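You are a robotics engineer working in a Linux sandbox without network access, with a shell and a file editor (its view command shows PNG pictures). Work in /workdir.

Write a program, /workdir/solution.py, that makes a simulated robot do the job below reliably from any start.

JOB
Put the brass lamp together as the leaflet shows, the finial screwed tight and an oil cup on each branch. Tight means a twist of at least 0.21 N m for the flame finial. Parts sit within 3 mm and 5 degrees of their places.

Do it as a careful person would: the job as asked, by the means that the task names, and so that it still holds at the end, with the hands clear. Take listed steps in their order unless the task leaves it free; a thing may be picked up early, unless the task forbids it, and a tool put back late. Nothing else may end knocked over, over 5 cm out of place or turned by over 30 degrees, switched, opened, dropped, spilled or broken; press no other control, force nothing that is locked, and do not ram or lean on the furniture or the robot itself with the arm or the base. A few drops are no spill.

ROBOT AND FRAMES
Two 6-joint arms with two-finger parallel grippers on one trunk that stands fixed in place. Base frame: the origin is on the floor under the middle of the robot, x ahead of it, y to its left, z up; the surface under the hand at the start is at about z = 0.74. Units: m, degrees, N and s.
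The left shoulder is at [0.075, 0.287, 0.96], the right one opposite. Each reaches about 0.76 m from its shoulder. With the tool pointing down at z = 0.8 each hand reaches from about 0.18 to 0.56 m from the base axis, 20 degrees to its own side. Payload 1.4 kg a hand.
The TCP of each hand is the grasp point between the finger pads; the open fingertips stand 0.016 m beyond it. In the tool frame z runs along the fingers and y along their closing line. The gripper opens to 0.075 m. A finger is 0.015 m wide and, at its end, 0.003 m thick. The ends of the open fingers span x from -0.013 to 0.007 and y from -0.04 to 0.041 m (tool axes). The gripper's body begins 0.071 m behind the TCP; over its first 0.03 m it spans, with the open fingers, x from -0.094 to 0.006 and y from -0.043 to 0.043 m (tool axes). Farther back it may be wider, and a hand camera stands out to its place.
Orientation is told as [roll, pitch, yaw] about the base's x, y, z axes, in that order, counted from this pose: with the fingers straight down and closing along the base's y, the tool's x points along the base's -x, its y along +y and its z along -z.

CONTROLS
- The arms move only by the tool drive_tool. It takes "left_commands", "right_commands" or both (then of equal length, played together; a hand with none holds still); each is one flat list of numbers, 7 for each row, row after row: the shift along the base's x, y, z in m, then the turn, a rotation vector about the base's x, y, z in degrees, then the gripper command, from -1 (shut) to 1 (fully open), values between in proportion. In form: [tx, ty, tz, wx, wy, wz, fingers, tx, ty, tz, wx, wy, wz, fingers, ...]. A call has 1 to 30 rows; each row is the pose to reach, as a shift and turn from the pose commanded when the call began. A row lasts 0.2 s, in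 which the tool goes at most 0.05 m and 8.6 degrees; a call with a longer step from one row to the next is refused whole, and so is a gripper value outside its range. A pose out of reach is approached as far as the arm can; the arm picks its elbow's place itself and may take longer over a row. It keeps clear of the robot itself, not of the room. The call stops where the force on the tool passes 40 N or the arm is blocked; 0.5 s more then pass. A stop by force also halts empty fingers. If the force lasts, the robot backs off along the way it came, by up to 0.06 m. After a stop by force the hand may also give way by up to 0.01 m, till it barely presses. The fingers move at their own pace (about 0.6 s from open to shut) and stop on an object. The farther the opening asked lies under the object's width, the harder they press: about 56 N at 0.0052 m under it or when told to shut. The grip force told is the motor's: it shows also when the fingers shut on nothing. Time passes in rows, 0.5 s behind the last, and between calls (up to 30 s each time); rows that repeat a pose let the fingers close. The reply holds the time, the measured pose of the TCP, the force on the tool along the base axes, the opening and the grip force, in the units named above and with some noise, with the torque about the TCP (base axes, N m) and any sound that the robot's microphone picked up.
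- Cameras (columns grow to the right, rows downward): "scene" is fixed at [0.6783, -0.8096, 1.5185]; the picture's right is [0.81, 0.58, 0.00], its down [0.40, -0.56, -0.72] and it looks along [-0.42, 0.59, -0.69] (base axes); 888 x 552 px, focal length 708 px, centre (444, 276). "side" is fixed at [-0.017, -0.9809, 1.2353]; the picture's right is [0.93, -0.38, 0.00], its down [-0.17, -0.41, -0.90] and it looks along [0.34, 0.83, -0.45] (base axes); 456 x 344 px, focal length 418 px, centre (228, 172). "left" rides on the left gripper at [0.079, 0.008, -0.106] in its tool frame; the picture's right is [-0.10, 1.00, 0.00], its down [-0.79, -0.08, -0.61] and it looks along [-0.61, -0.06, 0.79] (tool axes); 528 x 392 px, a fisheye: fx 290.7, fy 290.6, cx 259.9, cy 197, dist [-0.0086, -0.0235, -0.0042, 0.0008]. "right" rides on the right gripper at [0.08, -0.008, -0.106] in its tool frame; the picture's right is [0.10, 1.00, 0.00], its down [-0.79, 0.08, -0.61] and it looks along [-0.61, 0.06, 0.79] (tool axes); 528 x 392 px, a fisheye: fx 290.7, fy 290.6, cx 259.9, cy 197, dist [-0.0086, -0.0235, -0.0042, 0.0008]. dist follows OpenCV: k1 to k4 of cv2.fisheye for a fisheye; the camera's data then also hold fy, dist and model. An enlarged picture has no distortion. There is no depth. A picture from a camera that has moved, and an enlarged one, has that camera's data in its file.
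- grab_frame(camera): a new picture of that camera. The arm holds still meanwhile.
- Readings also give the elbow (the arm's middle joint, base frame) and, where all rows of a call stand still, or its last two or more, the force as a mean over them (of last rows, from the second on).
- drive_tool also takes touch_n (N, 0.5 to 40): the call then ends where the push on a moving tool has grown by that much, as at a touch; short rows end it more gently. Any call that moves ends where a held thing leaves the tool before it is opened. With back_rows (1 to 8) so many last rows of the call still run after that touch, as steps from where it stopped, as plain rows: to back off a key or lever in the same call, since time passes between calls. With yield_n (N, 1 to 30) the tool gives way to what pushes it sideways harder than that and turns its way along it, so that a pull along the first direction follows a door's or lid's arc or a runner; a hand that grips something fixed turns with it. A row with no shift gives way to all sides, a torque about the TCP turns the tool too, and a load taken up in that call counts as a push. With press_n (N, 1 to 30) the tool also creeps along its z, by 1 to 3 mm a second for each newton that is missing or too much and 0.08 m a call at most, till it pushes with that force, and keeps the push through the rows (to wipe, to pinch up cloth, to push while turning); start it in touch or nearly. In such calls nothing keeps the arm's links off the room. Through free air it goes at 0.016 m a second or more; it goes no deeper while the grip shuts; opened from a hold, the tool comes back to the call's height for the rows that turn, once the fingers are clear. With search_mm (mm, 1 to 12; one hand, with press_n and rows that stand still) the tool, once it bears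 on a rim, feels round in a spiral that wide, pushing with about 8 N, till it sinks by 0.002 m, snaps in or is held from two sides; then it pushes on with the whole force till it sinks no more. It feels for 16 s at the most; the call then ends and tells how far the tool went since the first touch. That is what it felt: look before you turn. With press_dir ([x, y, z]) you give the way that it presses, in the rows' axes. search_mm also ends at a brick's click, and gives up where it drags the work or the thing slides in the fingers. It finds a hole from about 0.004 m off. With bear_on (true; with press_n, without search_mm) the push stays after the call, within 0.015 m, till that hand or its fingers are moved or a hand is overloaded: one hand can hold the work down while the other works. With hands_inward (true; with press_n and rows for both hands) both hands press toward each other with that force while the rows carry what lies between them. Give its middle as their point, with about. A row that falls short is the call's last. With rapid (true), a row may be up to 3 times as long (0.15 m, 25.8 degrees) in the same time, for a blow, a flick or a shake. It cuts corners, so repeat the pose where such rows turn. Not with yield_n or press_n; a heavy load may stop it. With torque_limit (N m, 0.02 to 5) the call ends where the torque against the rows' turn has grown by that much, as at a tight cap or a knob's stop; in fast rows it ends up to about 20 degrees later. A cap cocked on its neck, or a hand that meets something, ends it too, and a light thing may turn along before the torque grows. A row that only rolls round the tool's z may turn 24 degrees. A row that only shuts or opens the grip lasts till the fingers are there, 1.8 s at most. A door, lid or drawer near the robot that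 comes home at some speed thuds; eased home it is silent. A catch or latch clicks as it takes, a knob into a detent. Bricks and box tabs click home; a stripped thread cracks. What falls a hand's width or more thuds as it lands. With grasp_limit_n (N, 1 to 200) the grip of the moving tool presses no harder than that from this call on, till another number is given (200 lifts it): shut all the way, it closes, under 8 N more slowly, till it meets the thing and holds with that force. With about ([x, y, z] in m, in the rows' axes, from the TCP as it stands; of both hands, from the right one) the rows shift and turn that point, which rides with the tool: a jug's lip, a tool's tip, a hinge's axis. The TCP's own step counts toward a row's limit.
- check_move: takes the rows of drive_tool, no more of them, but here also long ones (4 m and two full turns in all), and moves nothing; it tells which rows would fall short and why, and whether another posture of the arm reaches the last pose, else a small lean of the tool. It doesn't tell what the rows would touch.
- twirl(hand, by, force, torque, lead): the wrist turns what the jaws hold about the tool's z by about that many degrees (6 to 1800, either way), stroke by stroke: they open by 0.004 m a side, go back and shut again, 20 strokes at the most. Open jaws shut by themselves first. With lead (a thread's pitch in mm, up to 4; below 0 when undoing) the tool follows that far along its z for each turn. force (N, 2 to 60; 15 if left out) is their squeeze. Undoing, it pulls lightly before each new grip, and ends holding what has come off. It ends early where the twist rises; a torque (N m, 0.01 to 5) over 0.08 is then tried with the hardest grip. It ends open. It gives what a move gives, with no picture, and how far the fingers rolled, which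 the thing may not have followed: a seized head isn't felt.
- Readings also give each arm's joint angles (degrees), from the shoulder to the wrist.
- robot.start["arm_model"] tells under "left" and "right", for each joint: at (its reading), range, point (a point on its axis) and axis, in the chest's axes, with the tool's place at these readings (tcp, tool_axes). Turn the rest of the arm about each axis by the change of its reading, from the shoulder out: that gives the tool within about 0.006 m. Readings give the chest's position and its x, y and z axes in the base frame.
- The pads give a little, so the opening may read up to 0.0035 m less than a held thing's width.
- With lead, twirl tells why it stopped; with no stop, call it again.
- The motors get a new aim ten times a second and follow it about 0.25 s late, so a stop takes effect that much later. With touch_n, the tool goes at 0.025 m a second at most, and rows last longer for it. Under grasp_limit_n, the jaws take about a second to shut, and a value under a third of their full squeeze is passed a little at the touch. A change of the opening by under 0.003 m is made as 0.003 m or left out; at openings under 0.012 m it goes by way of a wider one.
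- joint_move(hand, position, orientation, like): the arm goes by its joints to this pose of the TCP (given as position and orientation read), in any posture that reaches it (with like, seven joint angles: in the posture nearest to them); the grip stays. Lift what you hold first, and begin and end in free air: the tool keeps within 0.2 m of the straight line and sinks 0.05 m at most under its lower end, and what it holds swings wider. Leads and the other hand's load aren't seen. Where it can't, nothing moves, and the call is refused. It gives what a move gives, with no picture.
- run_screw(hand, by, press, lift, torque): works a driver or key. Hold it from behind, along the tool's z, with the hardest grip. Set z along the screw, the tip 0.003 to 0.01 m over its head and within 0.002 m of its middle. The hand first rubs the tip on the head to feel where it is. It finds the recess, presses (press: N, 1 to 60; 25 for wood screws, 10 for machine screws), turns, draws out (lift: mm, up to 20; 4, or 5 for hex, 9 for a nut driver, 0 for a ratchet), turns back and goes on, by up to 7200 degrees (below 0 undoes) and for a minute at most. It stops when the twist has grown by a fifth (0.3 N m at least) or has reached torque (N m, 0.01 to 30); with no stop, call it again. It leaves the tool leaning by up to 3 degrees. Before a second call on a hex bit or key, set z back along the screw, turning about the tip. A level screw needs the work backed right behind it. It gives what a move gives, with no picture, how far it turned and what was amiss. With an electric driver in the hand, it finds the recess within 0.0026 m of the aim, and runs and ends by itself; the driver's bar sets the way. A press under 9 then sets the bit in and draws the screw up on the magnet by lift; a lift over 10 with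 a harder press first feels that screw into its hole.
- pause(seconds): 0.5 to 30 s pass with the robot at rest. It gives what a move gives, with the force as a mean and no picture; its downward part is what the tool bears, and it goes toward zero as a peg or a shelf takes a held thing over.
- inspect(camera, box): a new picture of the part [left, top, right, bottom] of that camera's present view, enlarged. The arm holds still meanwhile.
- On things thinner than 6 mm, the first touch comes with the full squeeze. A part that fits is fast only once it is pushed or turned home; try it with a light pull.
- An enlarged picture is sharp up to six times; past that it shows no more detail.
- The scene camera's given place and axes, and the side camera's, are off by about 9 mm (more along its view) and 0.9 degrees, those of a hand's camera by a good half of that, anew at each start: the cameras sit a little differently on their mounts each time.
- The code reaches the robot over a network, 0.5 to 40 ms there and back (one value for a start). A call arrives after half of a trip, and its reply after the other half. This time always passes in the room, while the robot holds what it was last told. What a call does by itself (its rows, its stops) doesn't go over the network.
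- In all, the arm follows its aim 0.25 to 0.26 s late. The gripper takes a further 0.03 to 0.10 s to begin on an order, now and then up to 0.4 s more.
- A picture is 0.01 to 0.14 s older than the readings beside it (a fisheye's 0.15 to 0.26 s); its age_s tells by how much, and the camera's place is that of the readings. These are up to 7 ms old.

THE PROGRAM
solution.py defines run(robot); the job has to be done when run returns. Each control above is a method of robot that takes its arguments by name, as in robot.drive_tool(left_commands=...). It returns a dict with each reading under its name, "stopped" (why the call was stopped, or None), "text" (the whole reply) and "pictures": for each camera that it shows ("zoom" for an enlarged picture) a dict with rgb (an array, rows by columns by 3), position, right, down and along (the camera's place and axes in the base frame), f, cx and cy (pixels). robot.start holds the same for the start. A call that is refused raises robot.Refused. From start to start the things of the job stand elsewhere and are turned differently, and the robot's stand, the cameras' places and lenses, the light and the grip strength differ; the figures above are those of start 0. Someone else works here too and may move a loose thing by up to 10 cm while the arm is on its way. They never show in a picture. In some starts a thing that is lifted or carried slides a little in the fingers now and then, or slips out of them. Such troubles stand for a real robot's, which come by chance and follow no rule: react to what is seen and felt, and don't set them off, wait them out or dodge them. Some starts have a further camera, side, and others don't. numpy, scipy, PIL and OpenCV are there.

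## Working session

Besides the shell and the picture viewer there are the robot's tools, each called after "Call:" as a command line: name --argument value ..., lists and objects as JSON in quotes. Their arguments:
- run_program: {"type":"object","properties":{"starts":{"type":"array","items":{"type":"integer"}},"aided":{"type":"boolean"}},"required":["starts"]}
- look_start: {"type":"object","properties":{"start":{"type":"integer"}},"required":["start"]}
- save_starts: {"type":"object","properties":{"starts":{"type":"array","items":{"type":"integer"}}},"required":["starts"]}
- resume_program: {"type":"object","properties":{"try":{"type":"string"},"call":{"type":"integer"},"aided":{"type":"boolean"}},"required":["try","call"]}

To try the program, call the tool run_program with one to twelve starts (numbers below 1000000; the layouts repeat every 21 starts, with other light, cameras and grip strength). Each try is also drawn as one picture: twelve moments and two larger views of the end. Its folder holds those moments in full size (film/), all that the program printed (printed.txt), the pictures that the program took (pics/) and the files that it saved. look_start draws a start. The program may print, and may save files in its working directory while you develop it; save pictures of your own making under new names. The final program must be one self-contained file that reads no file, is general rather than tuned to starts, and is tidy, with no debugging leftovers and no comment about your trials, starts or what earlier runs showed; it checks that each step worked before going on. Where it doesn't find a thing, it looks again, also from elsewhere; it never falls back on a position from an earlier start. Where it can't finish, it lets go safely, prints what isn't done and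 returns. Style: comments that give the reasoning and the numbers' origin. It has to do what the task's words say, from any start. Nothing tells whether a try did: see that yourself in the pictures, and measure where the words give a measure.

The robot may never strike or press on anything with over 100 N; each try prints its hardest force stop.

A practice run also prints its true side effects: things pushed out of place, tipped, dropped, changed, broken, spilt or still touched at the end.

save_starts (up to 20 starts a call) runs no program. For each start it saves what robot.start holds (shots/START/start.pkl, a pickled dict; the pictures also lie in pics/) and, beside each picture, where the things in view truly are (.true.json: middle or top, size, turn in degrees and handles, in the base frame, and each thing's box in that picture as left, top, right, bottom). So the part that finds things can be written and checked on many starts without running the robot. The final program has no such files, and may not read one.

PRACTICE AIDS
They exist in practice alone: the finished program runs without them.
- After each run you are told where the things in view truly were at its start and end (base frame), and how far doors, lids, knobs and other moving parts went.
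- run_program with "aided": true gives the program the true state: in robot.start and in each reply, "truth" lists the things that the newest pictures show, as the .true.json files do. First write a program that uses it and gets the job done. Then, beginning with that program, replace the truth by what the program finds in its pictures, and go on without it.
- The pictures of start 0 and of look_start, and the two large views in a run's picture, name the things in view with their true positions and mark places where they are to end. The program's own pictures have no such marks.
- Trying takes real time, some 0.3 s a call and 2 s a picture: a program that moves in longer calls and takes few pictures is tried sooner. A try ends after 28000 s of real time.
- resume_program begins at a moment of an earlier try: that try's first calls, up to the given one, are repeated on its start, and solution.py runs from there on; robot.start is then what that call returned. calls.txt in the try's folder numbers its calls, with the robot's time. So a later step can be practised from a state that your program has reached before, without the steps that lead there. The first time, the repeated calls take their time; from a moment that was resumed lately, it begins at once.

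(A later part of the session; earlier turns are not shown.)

```bash
cd /workdir/src; cat edges.py belief.py view.py models.py dims.py dev.py exp.py
```

```text
from belief import *
from dev import *


# --- Fitting a shape to the edges in a picture ---------------------------------------------------------------

def brassiness(rgb):
    """Brass takes the blue out of whatever it mirrors, even the dark table; nothing else near it does."""
    return np.log((rgb[..., 1] + 5) / (rgb[..., 2] + 5))


def edge_score(inner, outer, step, kind):
    """How well a change of colour suits an edge of that kind, 0 to 1. step: the change right at the place."""
    light = (inner.sum(-1) + outer.sum(-1)) / 6 + 25
    sharp = np.sqrt((step * step).sum(-1)) / light
    sharp = sharp / (sharp + 0.12)
    b = brassiness(inner)
    within = np.clip(0.5 + 2.5 * b, 0.35, 1)    # never nothing: at a grazing angle brass looks white
    brass = within * (0.55 + 0.45 * np.clip((b - brassiness(outer)) / 0.35, -0.6, 1))
    hole = np.clip((outer[..., 1] - inner[..., 1]) / light * 2.5, 0, 1)
    return sharp * np.choose(kind, [brass, hole, 0.6 * within, 0.8])


class Trace:
    """The edges of one shape in one picture, pulled from a first guess onto what the picture shows.

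    camera and guess are poses in the base frame, cov is the doubt of the guess against the camera, and
    hidden(eye, points) tells which points other things hide."""
    POINTS = 110        # along a whole outline
    READINGS = 25       # errors of neighbouring points go together: an outline is worth about so many
    SLACK = 0.0002      # m: how far the real edges lie off the drawn shapes

    def __init__(self, view, camera, shape, guess, cov, hidden):
        self.view, self.camera, self.shape, self.hidden = view, camera, shape, hidden
        self.guess, self.cov, self.T = guess, cov, guess
        self.quality = self.surprise = self.share = 0.0

    def draw(self):
        """Lay out points along the visible edges; false if there are too few."""
        view, seen = self.view, inv(self.camera) @ self.T
        centre = apply(seen, self.shape.centre)
        if centre[2] < 0.02:
            return False
        X, px, normal, kind = self.shape.contour(view, seen, self.POINTS)
        keep = (px > 2).all(1) & (px < [view.w - 3, view.h - 3]).all(1)
        if keep.any():
            keep[keep] = ~self.hidden(self.camera[:3, 3], apply(self.T, X[keep]))
        self.X, self.px, self.normal, self.kind = X[keep], px[keep], normal[keep], kind[keep]
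        self.share = keep.mean()
        self.scale = view.f / np.linalg.norm(centre)
        self.sigma = np.hypot(0.35, self.SLACK * self.scale)
        return keep.sum() > 11

    def probe(self, reach):
        """Score the picture along each point's normal, reach pixels either way, and keep the peaks."""
        k = int(np.clip(np.ceil(np.log2(reach / 12)), 0, 3))
        n = int(np.ceil(reach / 2 ** k)) + 3
        s = np.arange(-n, n + 1.0)
        at = (self.px[:, None] / 2 ** k + self.normal[:, None] * s[:, None]).astype(np.float32)
        line = cv2.remap(self.view.level(k), at[..., 0], at[..., 1], cv2.INTER_LINEAR,
                         borderMode=cv2.BORDER_REPLICATE)
        step = line[:, 3:-1] - line[:, 1:-3]
        score = edge_score(line[:, :-4], line[:, 4:], step, self.kind[:, None])
        g = np.sqrt((step * step).sum(-1))
        before, here, after = g[:, :-2], g[:, 1:-1], g[:, 2:]
        peak = (here >= before) & (here > after)
        self.score = score[:, 1:-1] * peak
        self.place = (s[3:-3] + 0.5 * (before - after) / np.where(peak, before - 2 * here + after, 1e9)) * 2 ** k
        self.grain = 2 ** k

    def offsets(self):
        """How far the points are now from where they were drawn, and how that changes with the pose."""
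        world = apply(self.T, self.X)
        P = (world - self.camera[:3, 3]) @ self.camera[:3, :3]
        px = self.view.project(P[:, None] + 1e-5 * np.eye(4, 3))
        slope = np.einsum('ij,njk->nki', self.camera[:3, :3], (px[:, :3] - px[:, 3:]) / 1e-5)
        return px[:, 3] - self.px, np.concatenate([slope, np.cross((world - self.T[:3, 3])[:, None], slope)], 2)

    def match(self, width):
        """Pair each point with the best peak about width pixels near; gives slopes, gaps and weights."""
        moved, slope = self.offsets()
        width = max(width, 1.2 * self.grain, 2 * self.sigma)
        gap = self.place - (moved * self.normal).sum(1)[:, None]
        pull = self.score / (1 + (gap / width) ** 2) ** 2
        best = np.arange(len(gap)), pull.argmax(1)
        self.gap, self.found = gap[best], self.score[best]
        weight = pull[best] * self.READINGS / self.POINTS / max(self.sigma, 0.3 * width) ** 2
        return np.einsum('nk,nki->ni', self.normal, slope), self.gap, weight

    def solve(self, J, gap, weight, swell=0.0):
        """One step of least squares between the gaps and the first guess.

        The whole outline may be swollen by some pixels, so a thin thing's width says little of its distance."""
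        self.A, b = J.T @ (J * weight[:, None]), J.T @ (weight * gap)
        if swell:
            alike = weight * (self.kind != CREASE)
            share = J.T @ alike / (alike.sum() + swell ** -2)
            self.A, b = self.A - np.outer(share, J.T @ alike), b - share * (alike @ gap)
        before = difference(self.T, self.guess)
        pull = np.linalg.solve(np.eye(6) + self.A @ self.cov, b + self.A @ before)
        after = self.cov @ pull
        self.T, self.b, self.surprise = nudged(self.guess, after), pull, float(pull @ after)

    def shift(self, by):
        """Move the shape so that its outline shifts by so many pixels."""
        for _ in range(2):
            moved, slope = self.offsets()
            weight = 1 / len(moved) / (1 + 0.0005 * self.scale) ** 2
            self.solve(slope.reshape(-1, 6), (by - moved).ravel(), np.full(moved.size, weight))

    def refine(self, reaches):
        """Draw, match and solve, looking ever less far (m) for the edges. Gives the share borne out."""
        self.quality = 0.0
        for reach in reaches:
            if not self.draw():
                return 0.0
            reach = max(reach * self.scale, 3.0)
            self.probe(reach)
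            for share in (0.6, 0.35, 0.2):
                self.solve(*self.match(share * reach), 0.6 * self.sigma)
        self.match(0)
        self.quality = float(np.mean(np.clip(self.found / 0.3, 0, 1) * (np.abs(self.gap) < 1 + 1.6 * self.sigma)))
        return self.quality

    def slide(self, reach):
        """The best few shifts of the whole outline within reach pixels."""
        detail = min(self.shape.detail * self.scale, reach / 5)
        k = int(np.clip(np.floor(np.log2(max(detail, 1))), 0, 3))
        n = int(np.ceil(reach / 2 ** k))
        at = np.rint(self.px / 2 ** k).astype(int)
        low, pad = at.min(0), n + 3
        high = at.max(0) + 2 * pad + 1
        image = cv2.copyMakeBorder(self.view.level(k), pad, pad + 1, pad, pad + 1, cv2.BORDER_REPLICATE)
        image = image[low[1]:high[1], low[0]:high[0]]
        at = at - low + pad
        steps = np.array([[1, 0], [1, 1], [0, 1], [-1, 1], [-1, 0], [-1, -1], [0, -1], [1, -1]])
        way = np.rint(np.arctan2(self.normal[:, 1], self.normal[:, 0]) * 4 / np.pi).astype(int) % 8
        total = np.zeros((2 * n + 1, 2 * n + 1), np.float32)
        for w, kind in set(zip(way, self.kind)):
            mine = at[(way == w) & (self.kind == kind)]
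            (x0, y0), (x1, y1), (dx, dy) = mine.min(0) - n - 1, mine.max(0) + n + 2, steps[w]
            inner, outer = image[y0 - dy:y1 - dy, x0 - dx:x1 - dx], image[y0 + dy:y1 + dy, x0 + dx:x1 + dx]
            along = image[y0 + dx:y1 + dx, x0 - dy:x1 - dy] - image[y0 - dx:y1 - dx, x0 + dy:x1 + dy]
            step = outer - inner
            a, b = (step * step).sum(-1), (along * along).sum(-1)
            score = (edge_score(inner, outer, step, kind) * a / (a + 2 * b + 4)).astype(np.float32)
            score = (score + cv2.dilate(score, np.ones((3, 3)))) / 2
            for x, y in mine - [x0, y0]:
                total += score[y - n:y + n + 1, x - n:x + n + 1]
        grid = np.arange(-n, n + 1) * 2.0 ** k
        total = total * (1 - 0.2 * (grid ** 2 + grid[:, None] ** 2) / reach ** 2)
        y, x = np.nonzero(total >= cv2.dilate(total, np.ones((5, 5))))
        order = np.argsort(-total[y, x])[:3]
        return [np.array([grid[x[i]], grid[y[i]]]) for i in order if total[y[i], x[i]] > 0.6 * total.max()]

    @property
    def worth(self):
        """Quality, less a toll for lying far outside the doubt of the guess."""
        return self.quality - 0.01 * max(self.surprise - 8, 0)

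    def search(self, starts=()):
        """The best fit within the doubt of the guess, begun from the guess and from any further poses."""
        best = copy.copy(self)
        for T in (self.guess, *starts):
            self.T = T
            if not self.draw():
                continue
            slope = self.offsets()[1].mean(0)
            reach = 3.5 * np.sqrt(np.linalg.eigvalsh(slope @ self.cov @ slope.T)[-1] + 1e-9)
            near = reach < max(0.002 * self.scale, 3)
            for by in [None] if near else self.slide(min(reach + 2, 250)):
                trial = copy.copy(self)
                if by is not None:
                    trial.shift(by)
                trial.refine((0.002, 0.001) if near and not starts else (0.003, 0.002, 0.001))
                best = trial if trial.worth > best.worth else best
                if best.worth > 0.85:
                    return best
        return best
from models import *


# --- What is known of every pose, and how well ---------------------------------------------------------------

def doubt(shift, degrees, axes=np.eye(3)):
    """Covariance of a pose from its doubts (m, degrees) along the given axes."""
    C = np.zeros((6, 6))
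    C[:3, :3] = axes * np.square(shift) @ axes.T
    C[3:, 3:] = axes * np.square(np.radians(degrees)) @ axes.T
    return C


def lever(r):
    """How the small motion (shift, turn) of one point shows at another, r away on the same body."""
    J = np.eye(6)
    J[:3, 3:] = [[0, r[2], -r[1]], [-r[2], 0, r[0]], [r[1], -r[0], 0]]
    return J


def difference(T, base):
    return np.concatenate([T[:3, 3] - base[:3, 3], rotvec(T[:3, :3] @ base[:3, :3].T)])


def nudged(T, x):
    return pose(rot(x[3:]) @ T[:3, :3], T[:3, 3] + x[:3])


class Belief:
    """One Kalman filter over the cameras, the arms' errors and the parts.

    A picture only tells where a thing is against its camera. The filter shares each such reading out, so
    that a look at a known part also corrects the arm that carries the camera."""

    def __init__(self):
        self.members, self.cov = [], np.zeros((0, 0))

    def enrol(self, member, size):
        self.members.append(member)
        self.cov = np.pad(self.cov, (0, size))
        return slice(len(self.cov) - size, len(self.cov))

    def against(self, frame, other, at):
        """How the frame moves against the other (or the room) at a point, for each unknown."""
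        return frame.motion(at) - (other.motion(at) if other else 0)

    def spread(self, frame, other, at):
        H = self.against(frame, other, at)
        return H @ self.cov @ H.T

    def learn(self, frame, other, T, A, b):
        """Take in a reading: near the pose T, the frame's log likelihood has slope b and curvature A."""
        seen = inv(other.T) @ T
        moved = np.zeros(len(self.cov))
        for _ in range(3):
            H = self.against(frame, other, frame.T[:3, 3])
            gain = self.cov @ H.T @ np.linalg.inv(np.eye(6) + A @ H @ self.cov @ H.T)
            step = gain @ (b + A @ (difference(other.T @ seen, frame.T) + H @ moved)) - moved
            moved += step
            for member in self.members:
                member.nudge(step[member.index])
        self.cov = self.cov - gain @ A @ H @ self.cov
        self.cov = (self.cov + self.cov.T) / 2


class Frame:
    """A pose that rides on a parent frame, or stands in the room."""

    def __init__(self, belief, T, cov, parent=None):
        self.belief, self.index = belief, belief.enrol(self, 6)
        self.put(T, cov, parent)

    @property
    def T(self):
        return self.parent.T @ self.local if self.parent else self.local

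    def axes(self):
        return np.kron(np.eye(2), self.parent.T[:3, :3] if self.parent else np.eye(3))

    def put(self, T, cov, parent=None):
        """Forget the past: the frame is at T with that doubt, both in base axes."""
        self.parent, self.local = parent, inv(parent.T) @ T if parent else T.copy()
        self.belief.cov[self.index] = self.belief.cov[:, self.index] = 0
        self.loosen(cov)

    def loosen(self, cov):
        self.belief.cov[self.index, self.index] += self.axes().T @ cov @ self.axes()

    def nudge(self, x):
        self.local = nudged(self.local, x)

    def motion(self, at):
        J = self.parent.motion(at) if self.parent else np.zeros((6, len(self.belief.cov)))
        J[:, self.index] = lever(at - self.T[:3, 3]) @ self.axes()
        return J
from kin import *


class View:
    """One picture with its lens."""

    def __init__(self, pic):
        self.rgb = pic['rgb']
        self.h, self.w = self.rgb.shape[:2]
        U, _, Vt = np.linalg.svd(np.stack([pic['right'], pic['down'], pic['along']], 1))
        self.read = pose(U @ Vt, pic['position'])
        self.f, self.c = pic['f'], np.array([pic['cx'], pic['cy']])
        self.dist = pic.get('dist')
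        if self.dist is None:
            self.c = self.c - 0.5
        self.levels = []

    def level(self, k):
        """The picture, smoothed against grain and halved k times."""
        while len(self.levels) <= k:
            self.levels.append(cv2.pyrDown(self.levels[-1]) if self.levels else
                               cv2.GaussianBlur(self.rgb.astype(np.float32), (0, 0), 0.8))
        return self.levels[k]

    def project(self, P):
        """Pixels of points given in the camera's axes."""
        if self.dist is None:
            return P[..., :2] / np.maximum(P[..., 2:], 1e-3) * self.f + self.c
        r = np.hypot(P[..., 0], P[..., 1]) + 1e-9
        a = np.minimum(np.arctan2(r, P[..., 2]), 1.45)
        k, b = self.dist, a * a
        return P[..., :2] * (self.f * a * (1 + b * (k[0] + b * (k[1] + b * (k[2] + b * k[3])))) / r)[..., None] + self.c

    def rays(self, px):
        m = (np.asarray(px, float) - self.c) / self.f
        if self.dist is not None:
            d = np.hypot(m[..., 0], m[..., 1]) + 1e-9
            a, k = d, self.dist
            for _ in range(8):
                b = a * a
                a = np.minimum(d / (1 + b * (k[0] + b * (k[1] + b * (k[2] + b * k[3])))), 1.45)
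            m = m * (np.tan(a) / d)[..., None]
        v = np.concatenate([m, np.ones_like(m[..., :1])], -1)
        return v / np.linalg.norm(v, axis=-1, keepdims=True)
from shapes import *
from dims import DIMS


def mirrored(half, height):
    return list(half) + [(r, height - z) for r, z in half[::-1]]


def bore(s, r, height):
    return s.edge(circle(r, height, 24), HOLE).edge(circle(r, 0, 24), HOLE, -1)


def build(name, d):
    s = Shape(PLAIN if name in ('rod', 'finger') else BRASS)
    if name == 'foot':
        s.lathe(d, n=48).edge(circle(*d[-1]), CREASE)
    elif name == 'rod':
        s.lathe(d, n=24)
    elif name == 'dish':
        bore(s.lathe(d[:5], n=48).lathe([(d[5][0], 9), *d[5:7]]), d[7][0], 20).edge(circle(*d[4], 48), CREASE)
        s.mouth = d[4][1] / 1000
    elif name in ('stout', 'slim'):
        h = 40 if name == 'stout' else 50
        bore(s.lathe(mirrored(d[:-1], h)), d[-1][0], h)
    elif name == 'bead':
        bore(s.lathe(mirrored(d[:-1], 14)[:4] + mirrored(d[:-1], 14)[5:]), d[-1][0], 14)
    elif name == 'ring':
        (R, h), (r0, r1), (w, b) = d
        bore(s.lathe([(R, 0), (R, h)], n=48), b, h).edge(circle(R, h, 48), CREASE)
        for k in range(4):
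            s.edge(np.array([[r0, -w, h], [r1, -w, h], [r1, w, h], [r0, w, h]]) @ turn(UP, 90 * k).T, HOLE)
    elif name == 'bowl':
        bore(lobed(s, d[2:4], d[:2]).lathe([(d[4][0], 16), *d[4:6]]), d[6][0], 26)
    elif name == 'cup':
        lobed(s.lathe(d[:4], n=24), d[5:7], d[3:5]).edge(circle(d[7][0], 0, 24), HOLE, -1)
    elif name == 'finial':
        s.lathe(d[:6]).edge(circle(d[12][0], 0, 24), HOLE, -1)
        t, c = d[11]
        s.piece([[sx * (w - k), sy * (t - c + k), z - k * (i == 4)] for i, (w, z) in enumerate(d[6:11])
                 for k in (0, c) for sx in (-1, 1) for sy in (-1, 1)])
    elif name == 'branch':
        (a, b, depth), (x0, x1, w, h), (r,) = d[:3]
        s.piece(rounded_box((-a, -b, -depth), (a, b, 0), 1.2)).piece(rounded_box((x0, -w, 0), (x1, w, h), 1.5))
        joints = [s.points(ball(r) + [x, 0, z]) for x, z in d[3:11]]
        s.hulls += [np.concatenate(pair) for pair in zip(joints, joints[1:])]
        at = (d[11][0], 0)
        s.lathe(d[12:15], at, 24).lathe([(d[15][0], d[14][1]), *d[15:17]], at, 16)
        x, z, r, t = d[17]
        s.piece([circle(r, y, 16)[:, [0, 2, 1]] + [x, 0, z] for y in (-t, t)])
    elif name == 'finger':
        cuts = [s.points([[front, gap, z], [back, gap, z], [back, gap + u, z], [front, gap + t, z]])
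                for z, front, back, gap, t, u in d]
        s.hulls += [np.concatenate(pair) for pair in zip(cuts, cuts[1:])]
    return s.finish()


def flipped(shape):
    """The mirror image across the plane y = 0."""
    s = Shape(shape.kind)
    s.pts, s.hulls = shape.pts * [1, -1, 1], shape.hulls
    return s.finish()


SHAPE = {name: build(name, d) for name, d in DIMS.items()}
SHAPE['thumb'] = flipped(SHAPE['finger'])
SHAPE['tip'] = Shape(PLAIN).lathe([(4.0, 185), *DIMS['rod'][2:]], n=24).finish()
# Two things that are only in the way: the wooden block, and the leaflet, an A3 sheet that leans back by 30 degrees.
SHAPE['block'] = Shape(PLAIN).piece(rounded_box((-46.5, -93, 0), (46.5, 93, 18), 0.3)).finish()
SHAPE['leaflet'] = Shape(PLAIN).piece(rounded_box((0, -210, 4), (4, 210, 301), 0.3) @ turn([0, 1, 0], 30).T).finish()
SHAPE['palm'] = Shape(PLAIN).piece(rounded_box((-100, -62, -85), (12, 62, -50), 1)).finish()


def jaws(width):
    """Both fingers at an opening, as one shape."""
    s = Shape(PLAIN)
    for sign in (1, -1):
        s.hulls += [len(s.pts) + h for h in SHAPE['finger'].hulls]
        s.pts = np.vstack([s.pts, (SHAPE['finger'].pts + [0, width / 2, 0]) * [1, sign, 1]])
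    return s.finish()
DIMS = {
 'foot': [(74.7, 2.3), (74.89, 6.68), (64.0, 8.0), (61.0, 11.0), (60.01, 15.62), (48.25, 20.61), (34.14, 26.34), (19.0, 32.0), (19.0, 36.0), (22.48, 37.03), (21.05, 40.52)],
 'rod': [(3.97, 41.0), (3.98, 205.0), (3.97, 205.2), (3.8, 217.31), (2.93, 219.0)],
 'dish': [(10.0, 0.0), (27.0, 1.6), (41.0, 4.6), (49.94, 10.5), (50.07, 11.01), (12.0, 19.0), (11.0, 20.0), (4.48, 20.0)],
 'stout': [(10.46, -0.0), (11.48, 1.69), (9.9, 4.91), (7.25, 7.48), (11.09, 9.63), (10.05, 10.93), (16.59, 14.87), (19.36, 17.52), (4.52, 40.0)],
 'slim': [(10.47, -0.0), (11.48, 1.68), (8.04, 7.71), (7.9, 9.88), (11.04, 12.0), (8.74, 13.87), (11.25, 18.67), (13.19, 22.27), (4.52, 50.0)],
 'ring': [(28.99, 18.0), (12.14, 24.8), (4.83, 4.52)],
 'bead': [(9.88, 0.0), (13.37, 1.97), (14.94, 5.01), (14.91, 7.0), (4.56, 14.0)],
 'bowl': [(12.0, 0.0), (29.8, 3.3), (9.37, 42.0, 42.84, 39.36, 38.55, 38.44), (16.86, 51.26, 50.64, 44.49, 42.68, 42.9), (12.0, 25.0), (11.0, 26.0), (4.46, 26.0)],
 'cup': [(11.61, 0.0), (12.21, 0.61), (8.72, 6.55), (8.38, 10.02), (15.78, 12.91), (16.14, 18.5, 19.59, 18.91, 18.99, 17.5), (28.0, 25.07, 24.86, 22.39, 21.48, 21.6), (3.8, 0.0)],
 'finial': [(11.65, -0.0), (13.06, 1.35), (12.85, 9.94), (7.67, 14.34), (6.08, 16.29), (5.88, 20.66), (6.5, 19.21), (15.14, 29.41), (15.51, 33.55), (10.54, 45.83), (0.83, 58.39), (3.0, 0.6), (4.47, 0.0)],
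 'branch': [(5.91, 4.39, 16.0), (-3.83, 9.8, 5.78, 16.44), (4.98,), (3.87, 14.08), (10.59, 25.03), (15.86, 26.89), (26.6, 25.51), (36.23, 8.67), (45.08, 7.28), (54.52, 8.06), (59.06, 13.95), (59.91,), (6.0, 16.71), (9.93, 19.62), (9.95, 21.72), (3.97, 28.61), (2.6, 30.66), (19.79, 15.34, 6.99, 1.42)],
 'finger': [(16.0, 4.79, -4.66, 0.0, 1.8, 1.8), (14.4, 6.33, -6.33, -0.24, 2.72, 2.31), (-12.92, 6.59, -30.9, 0.69, 6.58, 4.0), (-35.0, 6.9, -52.97, 1.97, 14.29, 6.0), (-56.0, 8.22, -85.0, 2.88, 20.8, 10.0)],
}
import os, time, cv2, numpy as np
np.set_printoptions(precision=1, suppress=True, linewidth=170)
class DEV:
    f = None; n = 0; calls = 0; on = True; t0 = time.time(); pics = True; dump = False
def log(*a):
    if not DEV.on: return
    if DEV.f is None: DEV.f = open('log.txt', 'w')
    print('%4d' % DEV.calls, *[round(float(x), 2) if isinstance(x, (float, np.floating)) else x for x in a], file=DEV.f, flush=True)
def show(t, name, need):
    if not DEV.on: return
    DEV.n += 1
    d = (t.T[:3, 3] - t.guess[:3, 3]) * 1000
    log('   fit#%d %s %s q %.2f sur %.0f share %.2f' % (DEV.n, getattr(t.view, 'name', ''), name, t.quality, t.surprise, t.share), d, '' if t.worth >= need else 'REJECTED')
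    if DEV.dump==2 and t.view.dist is None and name!='jaws' and t.scale>2500:
        import pickle; os.makedirs('dump',exist_ok=True); v=t.view
        pickle.dump(dict(name=name,png=cv2.imencode('.png',v.rgb)[1],f=v.f,c=v.c,C=t.camera,T=t.T,q=t.quality,cam=v.name,solids=getattr(t.hidden,'solids',None)),open('dump/%04d.pkl'%DEV.n,'wb'))
    if not DEV.pics or not hasattr(t, 'px') or not len(t.px): return
    import copy
    t = copy.copy(t)
    if not t.draw(): return
    t.probe(4); t.match(0)
    c = (t.px.min(0) + t.px.max(0)) / 2; h = np.ptp(t.px, axis=0).max() * .7 + 8; s = 300 / (2 * h)
    im = cv2.warpAffine(t.view.rgb[:, :, ::-1].copy(), np.array([[s, 0, 150 - c[0] * s], [0, s, 150 - c[1] * s]]), (300, 300))
    for p, g, f in zip(t.px, t.gap, t.found):
        ok = f > 0.15 and abs(g) < 1 + 1.6 * t.sigma
        cv2.circle(im, tuple(np.rint(((p - c) * s + 150) * 16).astype(int)), 16, (0, 255, 0) if ok else (255, 0, 255), -1, cv2.LINE_AA, 4)
    os.makedirs('fits', exist_ok=True); cv2.imwrite('fits/%04d.jpg' % DEV.n, im, [cv2.IMWRITE_JPEG_QUALITY, 85])
class Counted:
    def __init__(self, robot): self.robot = robot; self.start = robot.start; self.Refused = robot.Refused; self.truth = robot.start.get('truth')
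    def __getattr__(self, name):
        def call(**kw):
            r = getattr(self.robot, name)(**kw); DEV.calls += 1; self.last = r
            if 'ound' in r.get('text', ''): log('SOUND', [l for l in r['text'].split('\n') if 'ound' in l])
            return r
        return call
from job import *
import sys,os,pickle; sys.path.insert(0,'/workdir/tools')
from sim0 import true_pose, KEY
DEV.on=True
def alltruth(robot):
    seen={}; pics={}
    for c in ('scene','side','left','right'):
        try: r=robot.grab_frame(camera=c)
        except robot.Refused: continue
        pics.update(r['pictures'])
        for t in r.get('truth',[]): seen[tuple(t['centre'])]=t
    return list(seen.values()),dict(robot.start,pictures=pics)
def compare_truth(b,thing,truth):
    L=[true_pose(t) for t in truth]
    if not L or thing.kind in FIXTURES: return 'at %s %.0f'%(thing.T[:3,3]*100,heading(thing.T[:3,0]))
    k,T=min(L,key=lambda x:norm(apply(x[1],SHAPE[x[0]].centre)-thing.centre))
    per=1 if k in ROUND else SYMMETRY.get(k,360)
    d=(thing.centre-apply(T,SHAPE[k].centre))*1000; yaw=wrapped(heading(thing.T[:3,0])-heading(T[:3,0]),per)
    return '%s d %s yaw %.0f up %s true %s'%('ok' if k==thing.kind and norm(d)<30 else 'WRONG '+k,d,yaw,thing.T[2,:3],T[2,:3])
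def found(b,thing,view): log('FOUND',thing.kind,view.name,compare_truth(b,thing,b.robot.last.get('truth',[])))
DEV.found=found
def keep(b,view,*more):
    if not DEV.dump: return
    import gzip
    r=b.robot; b.robot=None; L=b.lenses; b.lenses=None; lens=[a.lens for a in b.arms]; lv=view.levels; view.levels=[]; rgb=view.rgb; view.rgb=cv2.imencode('.png',rgb)[1]
    for a in b.arms: a.lens=None
    for t in b.things: t.shape=t.shapes=None
    os.makedirs('keep',exist_ok=True); pickle.dump((b,view,r.last.get('truth',[]))+more,open('keep/%s%04d.pkl'%('z' if more else 'o',DEV.calls),'wb'))
    b.robot=r; b.lenses=L; view.levels=lv; view.rgb=rgb; reshape(b)
    for a,l in zip(b.arms,lens): a.lens=l
def reshape(b):
    for t in b.things: t.shape=SHAPE[t.kind]; t.shapes=[t.shape,SHAPE['rod']] if t.kind=='foot' else [t.shape]
def unkeep(f):
    out=pickle.load(open(f,'rb')); reshape(out[0]); out[1].rgb=cv2.imdecode(out[1].rgb,1); return out
DEV.keep=keep
def setup(robot):
    b=Bench(Counted(robot)); get_ready(b); return b
def audit(b):
    seen={}
    for c in b.cameras:
        for t in b.robot.grab_frame(camera=c).get('truth',[]): seen[tuple(t['centre'])]=t
    for t in b.things: log('AUDIT',t.kind,'LOST' if t.lost else compare_truth(b,t,list(seen.values())))
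def save(b,*more):
    r=b.robot; b.robot=None
    pickle.dump((b,)+more,open('ckpt_%d.pkl'%DEV.calls,'wb')); b.robot=r; log('CKPT')
def load(robot,run,call):
    import glob
    out=pickle.load(open(glob.glob('/workdir/runs/%s*/ckpt_%d.pkl'%(run,call))[0],'rb')); b=out[0]
    b.robot=Counted(robot); DEV.calls=call
    reshape(b)
    return out if len(out)>1 else b
def tell(b,*names):
    r=b.robot.grab_frame(camera='scene')
    for t in r.get('truth',[]):
        if KEY[t['name']] in names: log('TRUE',{k:v for k,v in t.items() if k not in('size','box','handles')})
DEV.save=save
def guarded(f):
    def run(robot):
        import traceback
        try: f(robot)
        except Exception: log('CRASH',traceback.format_exc()[-900:]); print('crash')
        import resource; log('END',time.process_time(),time.time()-DEV.t0,resource.getrusage(0).ru_maxrss>>10)
    return run
```

```bash
cd /workdir/src; cat arm.py space.py grips.py
```

```text
from edges import *


# --- The arms ------------------------------------------------------------------------------------------------

def finger_balls():
    """Balls that fill one finger, as x, y, z, radius in m, with y counted from the middle of the shut jaws."""
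    cuts = np.array(DIMS['finger'])[::-1]
    balls = []
    for z in (14.8, 12.5, 9.5, 6, 2, -3, -9, -16, -24, -33, -43, -53):
        front, back, gap, thick = (np.interp(z, cuts[:, 0], cuts[:, k]) for k in range(1, 5))
        r = thick / 2
        count = int((front - back - 2 * r) / max(3, 1.6 * r)) + 2
        balls += [(x, gap + r, z, r) for x in np.linspace(front - r, back + r, count)]
    return np.array(balls) / 1000


FINGER_BALLS = finger_balls()
# The rails and the motor of the gripper, then the camera on its stalk; the task gives the outer measures.
PALM_BALLS = np.array([(x, y, -72, 15) for x in (-81, -56, -31, -6) for y in (-35, -12, 12, 35)]
                      + [(-44, 0, z, 36) for z in (-108, -138, -168)] + [(-82, 0, -105, 20)]
                      + [(x, 0, -117, 10) for x in (0, 16, 32, 48, 64)] + [(85, 0, -115, 20)]) / 1000
TIPS = np.tile(FINGER_BALLS[:, 2] > -0.03, 2)
SHUT_BALLS = np.vstack([FINGER_BALLS, FINGER_BALLS * [1, -1, 1, 1], PALM_BALLS])
JAW = np.r_[np.repeat([0.5, -0.5], len(FINGER_BALLS)), np.zeros(len(PALM_BALLS))]


def hand_balls(T, width):
    """Centres and radii of the gripper's balls at given poses and openings: the two fingers first."""
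    return apply(T, SHUT_BALLS[:, :3]) + (np.asarray(width)[..., None] * JAW)[..., None] * T[..., None, :3, 1], SHUT_BALLS[:, 3]


def link_balls(side, q):
    """Centres and radii of balls round the links, sized from pictures of the robot."""
    _, points, axes = forward(side, q)
    _, shoulder, elbow, knuckle, wrist, _ = np.moveaxis(points, -2, 0)
    balls = [(wrist, 0.042), (wrist - 0.065 * axes[..., 4, :], 0.046), (knuckle, 0.052), (elbow, 0.058)]
    balls += [(elbow + (knuckle - elbow) * t, 0.05) for t in (0.2, 0.4, 0.6, 0.8)]
    balls += [(shoulder + (elbow - shoulder) * t, r) for t, r in ((0, 0.055), (0.27, 0.044), (0.52, 0.042), (0.77, 0.042))]
    return np.stack([c for c, _ in balls], -2), np.array([r for _, r in balls])


def between(poses, shift, degrees):
    """The way from the first pose through the others, in steps of at most that shift (m) and turn."""
    rows = []
    for here, ahead in zip(poses, poses[1:]):
        step = difference(ahead, here)
        count = int(max(norm(step[:3]) / shift, np.degrees(norm(step[3:])) / degrees)) + 1
        rows += [nudged(here, step * k / count) for k in range(1, count + 1)]
    return rows


class Arm:
    """One arm: its motion, and its true tool pose T as the filter's correction of the reading."""
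    # Doubts of the joints' zeros, of the gripper's seat on the wrist, and of the sag and play that change as
    # the arm moves. The task puts the whole at some millimetres and 2 to 6 degrees.
    ZEROS, SEAT, PLAY = np.radians(0.8), doubt(0.004, 3), doubt(0.001, 0.25)
    # Degrees by which each link is measured to trail its aim. In the first joint, which no weight holds to one
    # side, part of that is backlash: the readings do not show it, though it is 2.5 mm at the tool.
    FRICTION, BACKLASH = np.array([0.27, 0.23, 0.23, 0.22, 0.16, 0.15]), 0.15
    SAG = np.array([0.5, 1.3, 1.3, 2.5, 1.5, 0.8])      # the most that a part's weight bends each joint

    def __init__(self, bench, side):
        self.bench, self.side = bench, side
        self.index, self.errors = bench.belief.enrol(self, 18), np.zeros(18)
        self.loose = slice(self.index.stop - 6, self.index.stop)
        blocks = np.eye(6) * self.ZEROS ** 2, self.SEAT, self.PLAY
        bench.belief.cov[self.index, self.index] = sum(np.kron(np.diag(k), C) for k, C in zip(np.eye(3), blocks))
        self.read = self.command = read_pose(bench.robot.start, side)
        self.swivel = inverse(side, self.read)[0][0]
        self.note(bench.robot.start)
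        self.opening, self.sag = self.width, np.zeros(6)
        self.held = self.pad = self.span = None
        self.lens = View(bench.robot.start['pictures'][side])
        self.camera = Frame(bench.belief, self.lens.read, doubt(0.0045, 0.3), self)

    def basis(self, q):
        """How each of the errors moves the tool at these joint angles."""
        T, points, axes = forward(self.side, q)
        return np.hstack([np.vstack([np.cross(axes, T[:3, 3] - points).T, axes.T]),
                          np.kron(np.eye(2), T[:3, :3]), np.eye(6)])

    def nudge(self, x):
        self.errors = self.errors + x
        self.T = nudged(self.read, self.slopes @ self.errors)

    def motion(self, at):
        J = np.zeros((6, len(self.bench.belief.cov)))
        J[:, self.index] = lever(at - self.T[:3, 3]) @ self.slopes
        return J

    def loosen(self, cov):
        self.bench.belief.cov[self.loose, self.loose] += cov

    def note(self, reply):
        """Take in a reading. What was learned of the sag and play fades over about 0.1 m or 30 degrees."""
        self.width, self.force = reply[self.side + '_grip_width'], np.array(reply[self.side + '_contact_force'])
        self.twist = reply[self.side + '_ft_torque'][2]
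        self.q = inverse(self.side, read_pose(reply, self.side))[0]
        self.q[0] = self.swivel = np.clip(self.swivel, self.q[0] - self.BACKLASH, self.q[0] + self.BACKLASH)
        before, self.read = self.read, forward(self.side, self.q)[0]
        self.slopes = self.basis(self.q)
        moved = difference(self.read, before)
        moved = norm(moved[:3]) / 0.1 + norm(moved[3:]) / 0.5
        kept = np.exp(-moved)
        self.bench.belief.cov[self.loose] *= kept
        self.bench.belief.cov[:, self.loose] *= kept
        backlash = self.slopes[:, 0] * np.radians(self.BACKLASH) * (min(moved / 0.01, 1) * 0.3 + 0.5 * (1 - kept))
        self.loosen((1 - kept ** 2) * self.PLAY + np.outer(backlash, backlash))
        self.nudge(np.r_[np.zeros(12), (kept - 1) * self.errors[12:]])

    def reach(self, T):
        """Joint angles and room left for true tool poses, taking the arm's error to be as it is here."""
        return inverse(self.side, T @ inv(self.T) @ self.read)

    def posed(self, q):
        return forward(self.side, q)[0] @ inv(self.read) @ self.T

    def aim(self, T):
        """The reading at which the tool truly has the pose T."""
        return nudged(T, -self.basis(self.reach(T)[0]) @ self.errors)

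    def balls(self, q=None, width=None):
        """Centres and radii of the balls of the hand and the links, now or at given joint angles."""
        hand = hand_balls(self.T if q is None else self.posed(q), self.width if width is None else width)
        links = link_balls(self.side, self.q if q is None else q)
        return np.concatenate([hand[0], links[0]], -2), np.r_[hand[1], links[1]]

    def send(self, rows, **options):
        """One call of the drive, through the poses."""
        robot, steps = self.bench.robot, np.array([difference(T, self.command) for T in rows])
        grip = np.full(len(rows), np.clip(self.opening / 0.0375 - 1, -1, 1))
        order = {self.side + '_commands': np.column_stack([steps[:, :3], np.degrees(steps[:, 3:]), grip]).ravel().tolist()}
        # A row that falls short would move the commanded pose without a word, so the robot is asked first.
        if np.abs(steps).max() > 0.005 and any('short' in key for key in robot.check_move(**order)):
            log('SHORT', robot.last['text'], len(rows), self.q, inverse(self.side, rows[-1]))  # DEV
            raise Trouble(f'the {self.side} arm would fall short')
        reply = self.bench.note(robot.drive_tool(**order, **options))
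        self.command = forward(self.side, self.q - self.sag)[0] if reply['stopped'] else rows[-1]
        if reply['stopped']:
            raise Trouble(f'the {self.side} arm was stopped: {reply["stopped"]}')

    def play(self, poses, **options):
        """Command the poses in turn, in rows that keep within 0.05 m and 8.6 degrees, and come to rest:
        the arm trails by 0.25 s, and a picture may be as much older than its readings."""
        rows = between([self.command, *poses], 0.045, 7.5)
        rows += rows[-1:] * 2
        while rows:
            turns = [norm(difference(T, self.command)[3:]) for T in rows[:30]]
            count = np.argmax(np.append(turns, np.inf) > 2.5)
            self.send(rows[:count], **options)
            rows = rows[count:]
        for _ in range(2):
            behind = difference(self.read, self.command)
            if norm(behind[:3]) < 0.018 and norm(behind[3:]) < 0.1:
                return
            log('astray', self.side, behind * 1000, self.force, self.q)  # DEV
            self.send([self.command] * 5)
        raise Trouble(f'the {self.side} arm is held up')

    def steer(self, q, free=True):
        """Go through the postures, each joint aimed ahead by its friction and above by its sag.

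        The sag is learned only in free air; in touch, what the tool falls short by tells the push."""
        way = np.clip(np.diff(q, axis=0, prepend=[self.q]) / 0.15, -1, 1)
        aims = q - self.sag + self.FRICTION * way
        for swivel in q[:, 0]:
            self.swivel = np.clip(self.swivel, swivel - self.BACKLASH, swivel + self.BACKLASH)
        self.play(forward(self.side, aims)[0])
        if free:
            behind = self.q - aims[-1]
            trust = (0.8 if len(q) > 4 else 0.4) * (np.abs(way[-1]) == 1)
            self.sag += trust * (behind + self.FRICTION * way[-1] - self.sag)
            self.sag = np.clip(np.clip(self.sag, behind - 2 * self.FRICTION, behind + 2 * self.FRICTION), -self.SAG, self.SAG)

    def follow(self, poses, pace=0.015, free=True):
        """Go straight from one true pose to the next, at most pace (m) in a row."""
        q, room = inverse(self.side, np.array(between([self.read, *map(self.aim, poses)], pace, 330 * pace)))
        if room.min() < min(-1, room[0]):
            raise Trouble(f'a pose is out of the {self.side} arm\'s reach')
        self.steer(q, free)

    def settle(self, T, within, tries=4):
        """Go to a pose close by, and again if the tool is not within so many m of it."""
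        for _ in range(tries):
            error = difference(T, self.T)
            if norm(error[:3]) < within and norm(error[3:]) < 0.008 + within * 4:
                return
            self.follow([T])
            log('      settle', difference(T, self.T) * 1000, self.sag * 10)  # DEV

    def holds(self):
        """Whether the fingers still stand about as far apart as when they took the thing."""
        return self.held is not None and self.width > 0.6 * self.span

    def relax(self):
        """Stop pushing: aim the arm at where it is."""
        self.steer(self.q[None], free=False)

    def grip(self, opening, force=None):
        """Set the opening; with a force, shut on a thing."""
        self.opening = opening
        self.play([self.command], **({'grasp_limit_n': force} if force else {}))
from arm import *


# --- Keeping clear -------------------------------------------------------------------------------------------

TRUNK = np.array([[-0.2, -0.42, 0.0], [0.125, 0.42, 0.89]])     # corners of the plate that carries the arms
CLEAR = 0.015       # m kept round the hand on free moves: several times the error of a fast move


class Space:
    """Everything that one arm has to keep clear of, as it stands now."""

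    def __init__(self, bench, arm, ignore=(), other=True):
        self.arm = arm
        things = [t for t in bench.things if t not in ignore and t is not arm.held]
        self.tree = cKDTree(np.vstack([bench.clutter] + [t.skin() for t in things]))
        self.other = bench.other(arm).balls() if other else None

    def clearance(self, q, width, load=None, floor=0.0):
        """Least free distance for each posture. Bulky parts of the arm count 5 mm larger than the fingertips.

        load: points of a held thing, in tool axes. floor: how much lower the table counts."""
        centres, radii = self.arm.balls(q, width)
        radii = radii + 0.005 * np.r_[~TIPS, np.ones(len(radii) - len(TIPS))]
        if load is not None:
            centres = np.concatenate([apply(self.arm.posed(q), load), centres], -2)
            radii = np.r_[np.zeros(len(load)), radii]
        small = radii < 0.02
        gap = centres[..., 2] - TABLE + floor - radii
        for mine, far in ((small, 0.035), (~small, 0.09)):
            apart = self.tree.query(centres[..., mine, :], distance_upper_bound=far)[0]
            gap[..., mine] = np.minimum(gap[..., mine], apart - radii[mine])
        gap = gap.min(-1)
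        # check_move shows that the robot keeps about 0.04 m from its plate and 0.015 m from its upper arm.
        ends, sizes = centres[..., :-4, :], radii[:-4]
        outside = np.maximum(np.maximum(TRUNK[0] - ends, ends - TRUNK[1]), 0)
        gap = np.minimum(gap, (norm(outside) - sizes).min(-1) - 0.034)
        hand = np.r_[:len(radii) - 40:5, len(radii) - 40:len(radii) - 12]
        upper = norm(centres[..., hand, None, :] - centres[..., None, -4:, :])
        gap = np.minimum(gap, (upper - radii[hand, None] - radii[-4:]).min((-1, -2)) - 0.01)
        if self.other is not None:
            mine, theirs = radii > 0.004, self.other[1] > 0.004
            apart = norm(centres[..., mine, None, :] - self.other[0][theirs])
            gap = np.minimum(gap, (apart - radii[mine, None] - self.other[1][theirs]).min((-1, -2)) - 0.01)
        return gap

    def route(self, goal, width):
        """Joint angles along a free way to the goal: direct, or by way of one or two drawn postures."""
        arm, start = self.arm, self.arm.q
        load = arm.held.load() if arm.held else None
        ends = self.clearance(np.array([start, goal]), width, load)
        tips = arm.posed(np.array([start, goal]))[:, :3, 3]

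        def leg(a, b):
            return a + np.linspace(0, 1, int(np.abs((b - a) * [1, 1, 1, 0.6, 0.5, 0.4]).max() / 2) + 2)[1:, None] * (b - a)

        def free(a, b):
            # Near an end that is itself tight, the way need only widen with the distance from it.
            for q in (leg(a, b)[3::4], leg(a, b)):
                if len(q):
                    away = norm(arm.posed(q)[:, None, :3, 3] - tips)
                    need = np.minimum((ends - 0.002 + 0.15 * away).min(1), CLEAR)
                    if (self.clearance(q, width, load) < need).any():
                        return False
            return True

        if free(start, goal):
            return leg(start, goal)
        draw = np.random.default_rng(0)
        for scatter in (8, 16, 28, 45):
            vias = start + draw.uniform(0, 1, (70, 1)) * (goal - start) + draw.normal(0, scatter, (70, 6))
            vias = np.clip(vias - [0, 0.7 * scatter, 0, 0, 0, 0], Q_LOW + 8, Q_HIGH - 8)
            vias = vias[(arm.reach(arm.posed(vias))[1] > 5) & (self.clearance(vias, width, load) > 1.5 * CLEAR)]
            vias = vias[np.argsort(norm(vias - start) + norm(vias - goal))]
            outward, inward = [], []
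            for via in vias[:25]:
                out, back = free(start, via), free(via, goal)
                if out and back:
                    return np.vstack([leg(start, via), leg(via, goal)])
                outward, inward = outward + [via] * out, inward + [via] * back
            for a in outward[:4]:
                for b in inward[:4]:
                    if free(a, b):
                        return np.vstack([leg(start, a), leg(a, b), leg(b, goal)])
        raise Trouble(f'no free way for the {arm.side} arm')

    def way_out(self, T, width, length=0.05):
        """The straight way off a tight place that gains room soonest: its end, and the least room on it."""
        back = -T[:3, 2]
        ways = unit([back, back + 0.4 * UP, back + UP, back + 3 * UP, UP, back * [1, 1, 0]]
                    + [back + 0.4 * sign * T[:3, 0] for sign in (1, -1)])
        steps = length * np.array([0.06, 0.12, 0.2, 0.3, 0.45, 0.7, 1.0])
        poses = shifted(T, ways[:, None] * steps[:, None])
        q, room = self.arm.reach(poses)
        gap = np.where(room > 0, self.clearance(q, width, floor=0.003), -1)
        best = np.argmax(4 * gap.min(1) + np.minimum(gap, CLEAR).mean(1))
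        return poses[best, -1], gap[best].min()


def travel(bench, arm, T, pace=0.04):
    """Take the arm to a true pose along a free way."""
    goal, room = inverse(arm.side, arm.aim(T))
    if room < 0:
        raise Trouble(f'a pose is out of the {arm.side} arm\'s reach')
    q = Space(bench, arm).route(goal, arm.width)
    poses, last, rows = forward(arm.side, q)[0], arm.read, []
    for k in range(len(q) - 1):
        step = difference(poses[k + 1], last)
        # Short rows near both ends, where things are close and the arm would cut corners.
        near = min(norm(poses[k, :3, 3] - end[:3, 3]) for end in (arm.read, poses[-1]))
        if max(norm(step[:3]), norm(step[3:]) / 3.2) > min(pace, 0.015 + near / 2):
            rows, last = rows + [k], poses[k]
    arm.steer(q[rows + [-1]])


def withdraw(bench, arm):
    """Draw the hand straight back out of wherever it is."""
    arm.follow([Space(bench, arm).way_out(arm.T, arm.width)[0]], 0.01, free=False)
from bench import *


# --- Ways to hold each part ----------------------------------------------------------------------------------

def girdle(height, width, cost=0.0):
    """Pinches across a turned part at one height, from every side."""
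    return [((0, 0, height), (np.cos(a), np.sin(a), 0), width, cost) for a in np.radians(np.arange(0, 180, 15))]


def askew(middle, across, thick, long):
    """Pinches up to 30 degrees off square, on a lying part that the arm can barely reach."""
    return [(middle, tuple(turn([0, 1, 0], a) @ across), thick * np.cos(np.radians(a)) + long * abs(np.sin(np.radians(a))),
             1 + abs(a) / 30) for a in (-30, -15, 15, 30)]


# Each pinch: its middle (mm) and its direction in the part's axes, the width there (mm), and a cost that
# ranks a grip on flat faces or a tall cylinder before one on a lip or a tube.
PINCHES = {
    'dish': girdle(15.5, 24), 'bowl': girdle(21.5, 24), 'ring': girdle(9.5, 58), 'bead': girdle(7, 30),
    'stout': girdle(20, 38.7), 'slim': girdle(25, 26.4),
    'cup': [((1.7 * x, 1.7 * y, 27), (x, y, 0), 46.6, 0) for x, y, _ in circle(1, 0, 5)]
    + [((-18.6 * x, -18.6 * y, 23.5), tuple(unit([x, y, k])), 4 + 5 * k, 1.5 + k) for x, y, _ in circle(1, 0, 5) for k in (0.5, 1)],
    'finial': girdle(5.7, 26) + [((0, 0, 33), (0, 1, 0), 6, 0.3), ((0, 0, 32), (1, 0, 0), 31, 1.0)]
    + askew((0, 0, 5.7), (1, 0, 0), 26, 10),
    'branch': [((3.5, 0, 9), (0, 1, 0), 11.6, 0), ((20, 0, 26), (0, 1, 0), 10, 0.6), ((45, 0, 7.5), (0, 1, 0), 10, 0.8),
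               ((0, 0, -8.5), (1, 0, 0), 11.8, 0.3), ((20, 0, 20), (0, 0, 1), 23.5, 0.8),
               ((44.5, 0, 7.3), (0, 0, 1), 11, 0.8), ((60, 0, 20.5), (1, 0, 0), 20, 1.0), ((60, 0, 20.5), (0, 1, 0), 20, 1.0)]
    + askew((0, 0, -8.5), (1, 0, 0), 11.8, 15) + askew((60, 0, 20.5), (1, 0, 0), 20, 2) + askew((44.5, 0, 7.3), (0, 0, 1), 11, 12),
}
# Places on the pads to pinch with (mm, tool axes), and their cost: the deeper, the more room for error.
PADS = (((-2, 0, 4), 0.0), ((0, 0, 8), 0.1), ((0.5, 0, 10.3), 0.2), ((1, 0, 12), 0.4))
SPARE = 0.009       # m between each open finger and the part
COMING = pose(p=np.outer([0, 0.01], -UP))[:, None]      # the open hand at the part, and on its way there


class Grips:
    """All grips on one kind of part that keep the hand off the rest of it; T is the tool in the part's axes."""
    known = {}

    def __init__(self, kind):
        tree, found, tested = cKDTree(SHAPE[kind].skin()), [], {}
        for middle, across, width, cost in PINCHES[kind]:
            first = unit(np.cross(across, UP if abs(across[2]) < 0.9 else [1, 0, 0]))
            ahead = turn(across, np.arange(0, 360, 10)) @ first
            R = np.vstack([np.stack([np.cross(y, ahead), y + 0 * ahead, ahead], -1) for y in np.outer([1, -1], across)])
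            for pad, more in PADS:
                T = pose(R, (middle - R @ pad) / 1000)
                case = middle, pad, None if kind in ROUND + ('ring',) else across     # round parts: one side will do
                if case not in tested:
                    shut, wide = (tree.query(hand_balls(*hand)[0], distance_upper_bound=0.04)[0] - SHUT_BALLS[:, 3]
                                  for hand in ((T, width / 1000 + 0.0025), (T @ COMING, opened(width / 1000))))
                    tested[case] = ((shut[:, :len(TIPS)].min(1) > 0.0003) & (shut[:, len(TIPS):].min(1) > 0.004)
                                    & (wide.min((0, 2)) > 0.0025))
                found += [(G, width / 1000, cost + more, np.array(pad) / 1000) for G in T[tested[case]]]
        self.T, self.width, self.cost, self.pad = map(np.array, zip(*found))

    @classmethod
    def of(cls, kind):
        if kind not in cls.known:
            cls.known[kind] = cls(kind)
        return cls.known[kind]


def opened(width, spare=SPARE):
    return np.minimum(width + 2 * spare, 0.075)


def standoff(T, by):
    """The tool drawn back from a part on the table: half along its fingers, half upward."""
    return shifted(T, by * unit(UP - T[..., :3, 2]))


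def strain(arm, T):
    """Cost of tool poses that come near the end of a joint or of the reach; infinite beyond."""
    q, room = arm.reach(T)
    folded = np.maximum(np.abs(q[..., 4] - 90) - 55, 0) / 15    # wrist nearly locked: it swings wide for little
    return np.where(room > 1, 4 / np.maximum(room, 1) + folded, np.inf)


def crowding(gap, least):
    """Cost of a free distance: infinite under the least, and fading over the next centimetre."""
    return np.where(gap > least, 0.8 * np.exp(np.minimum(least - gap, 0) / 0.004), np.inf)
```

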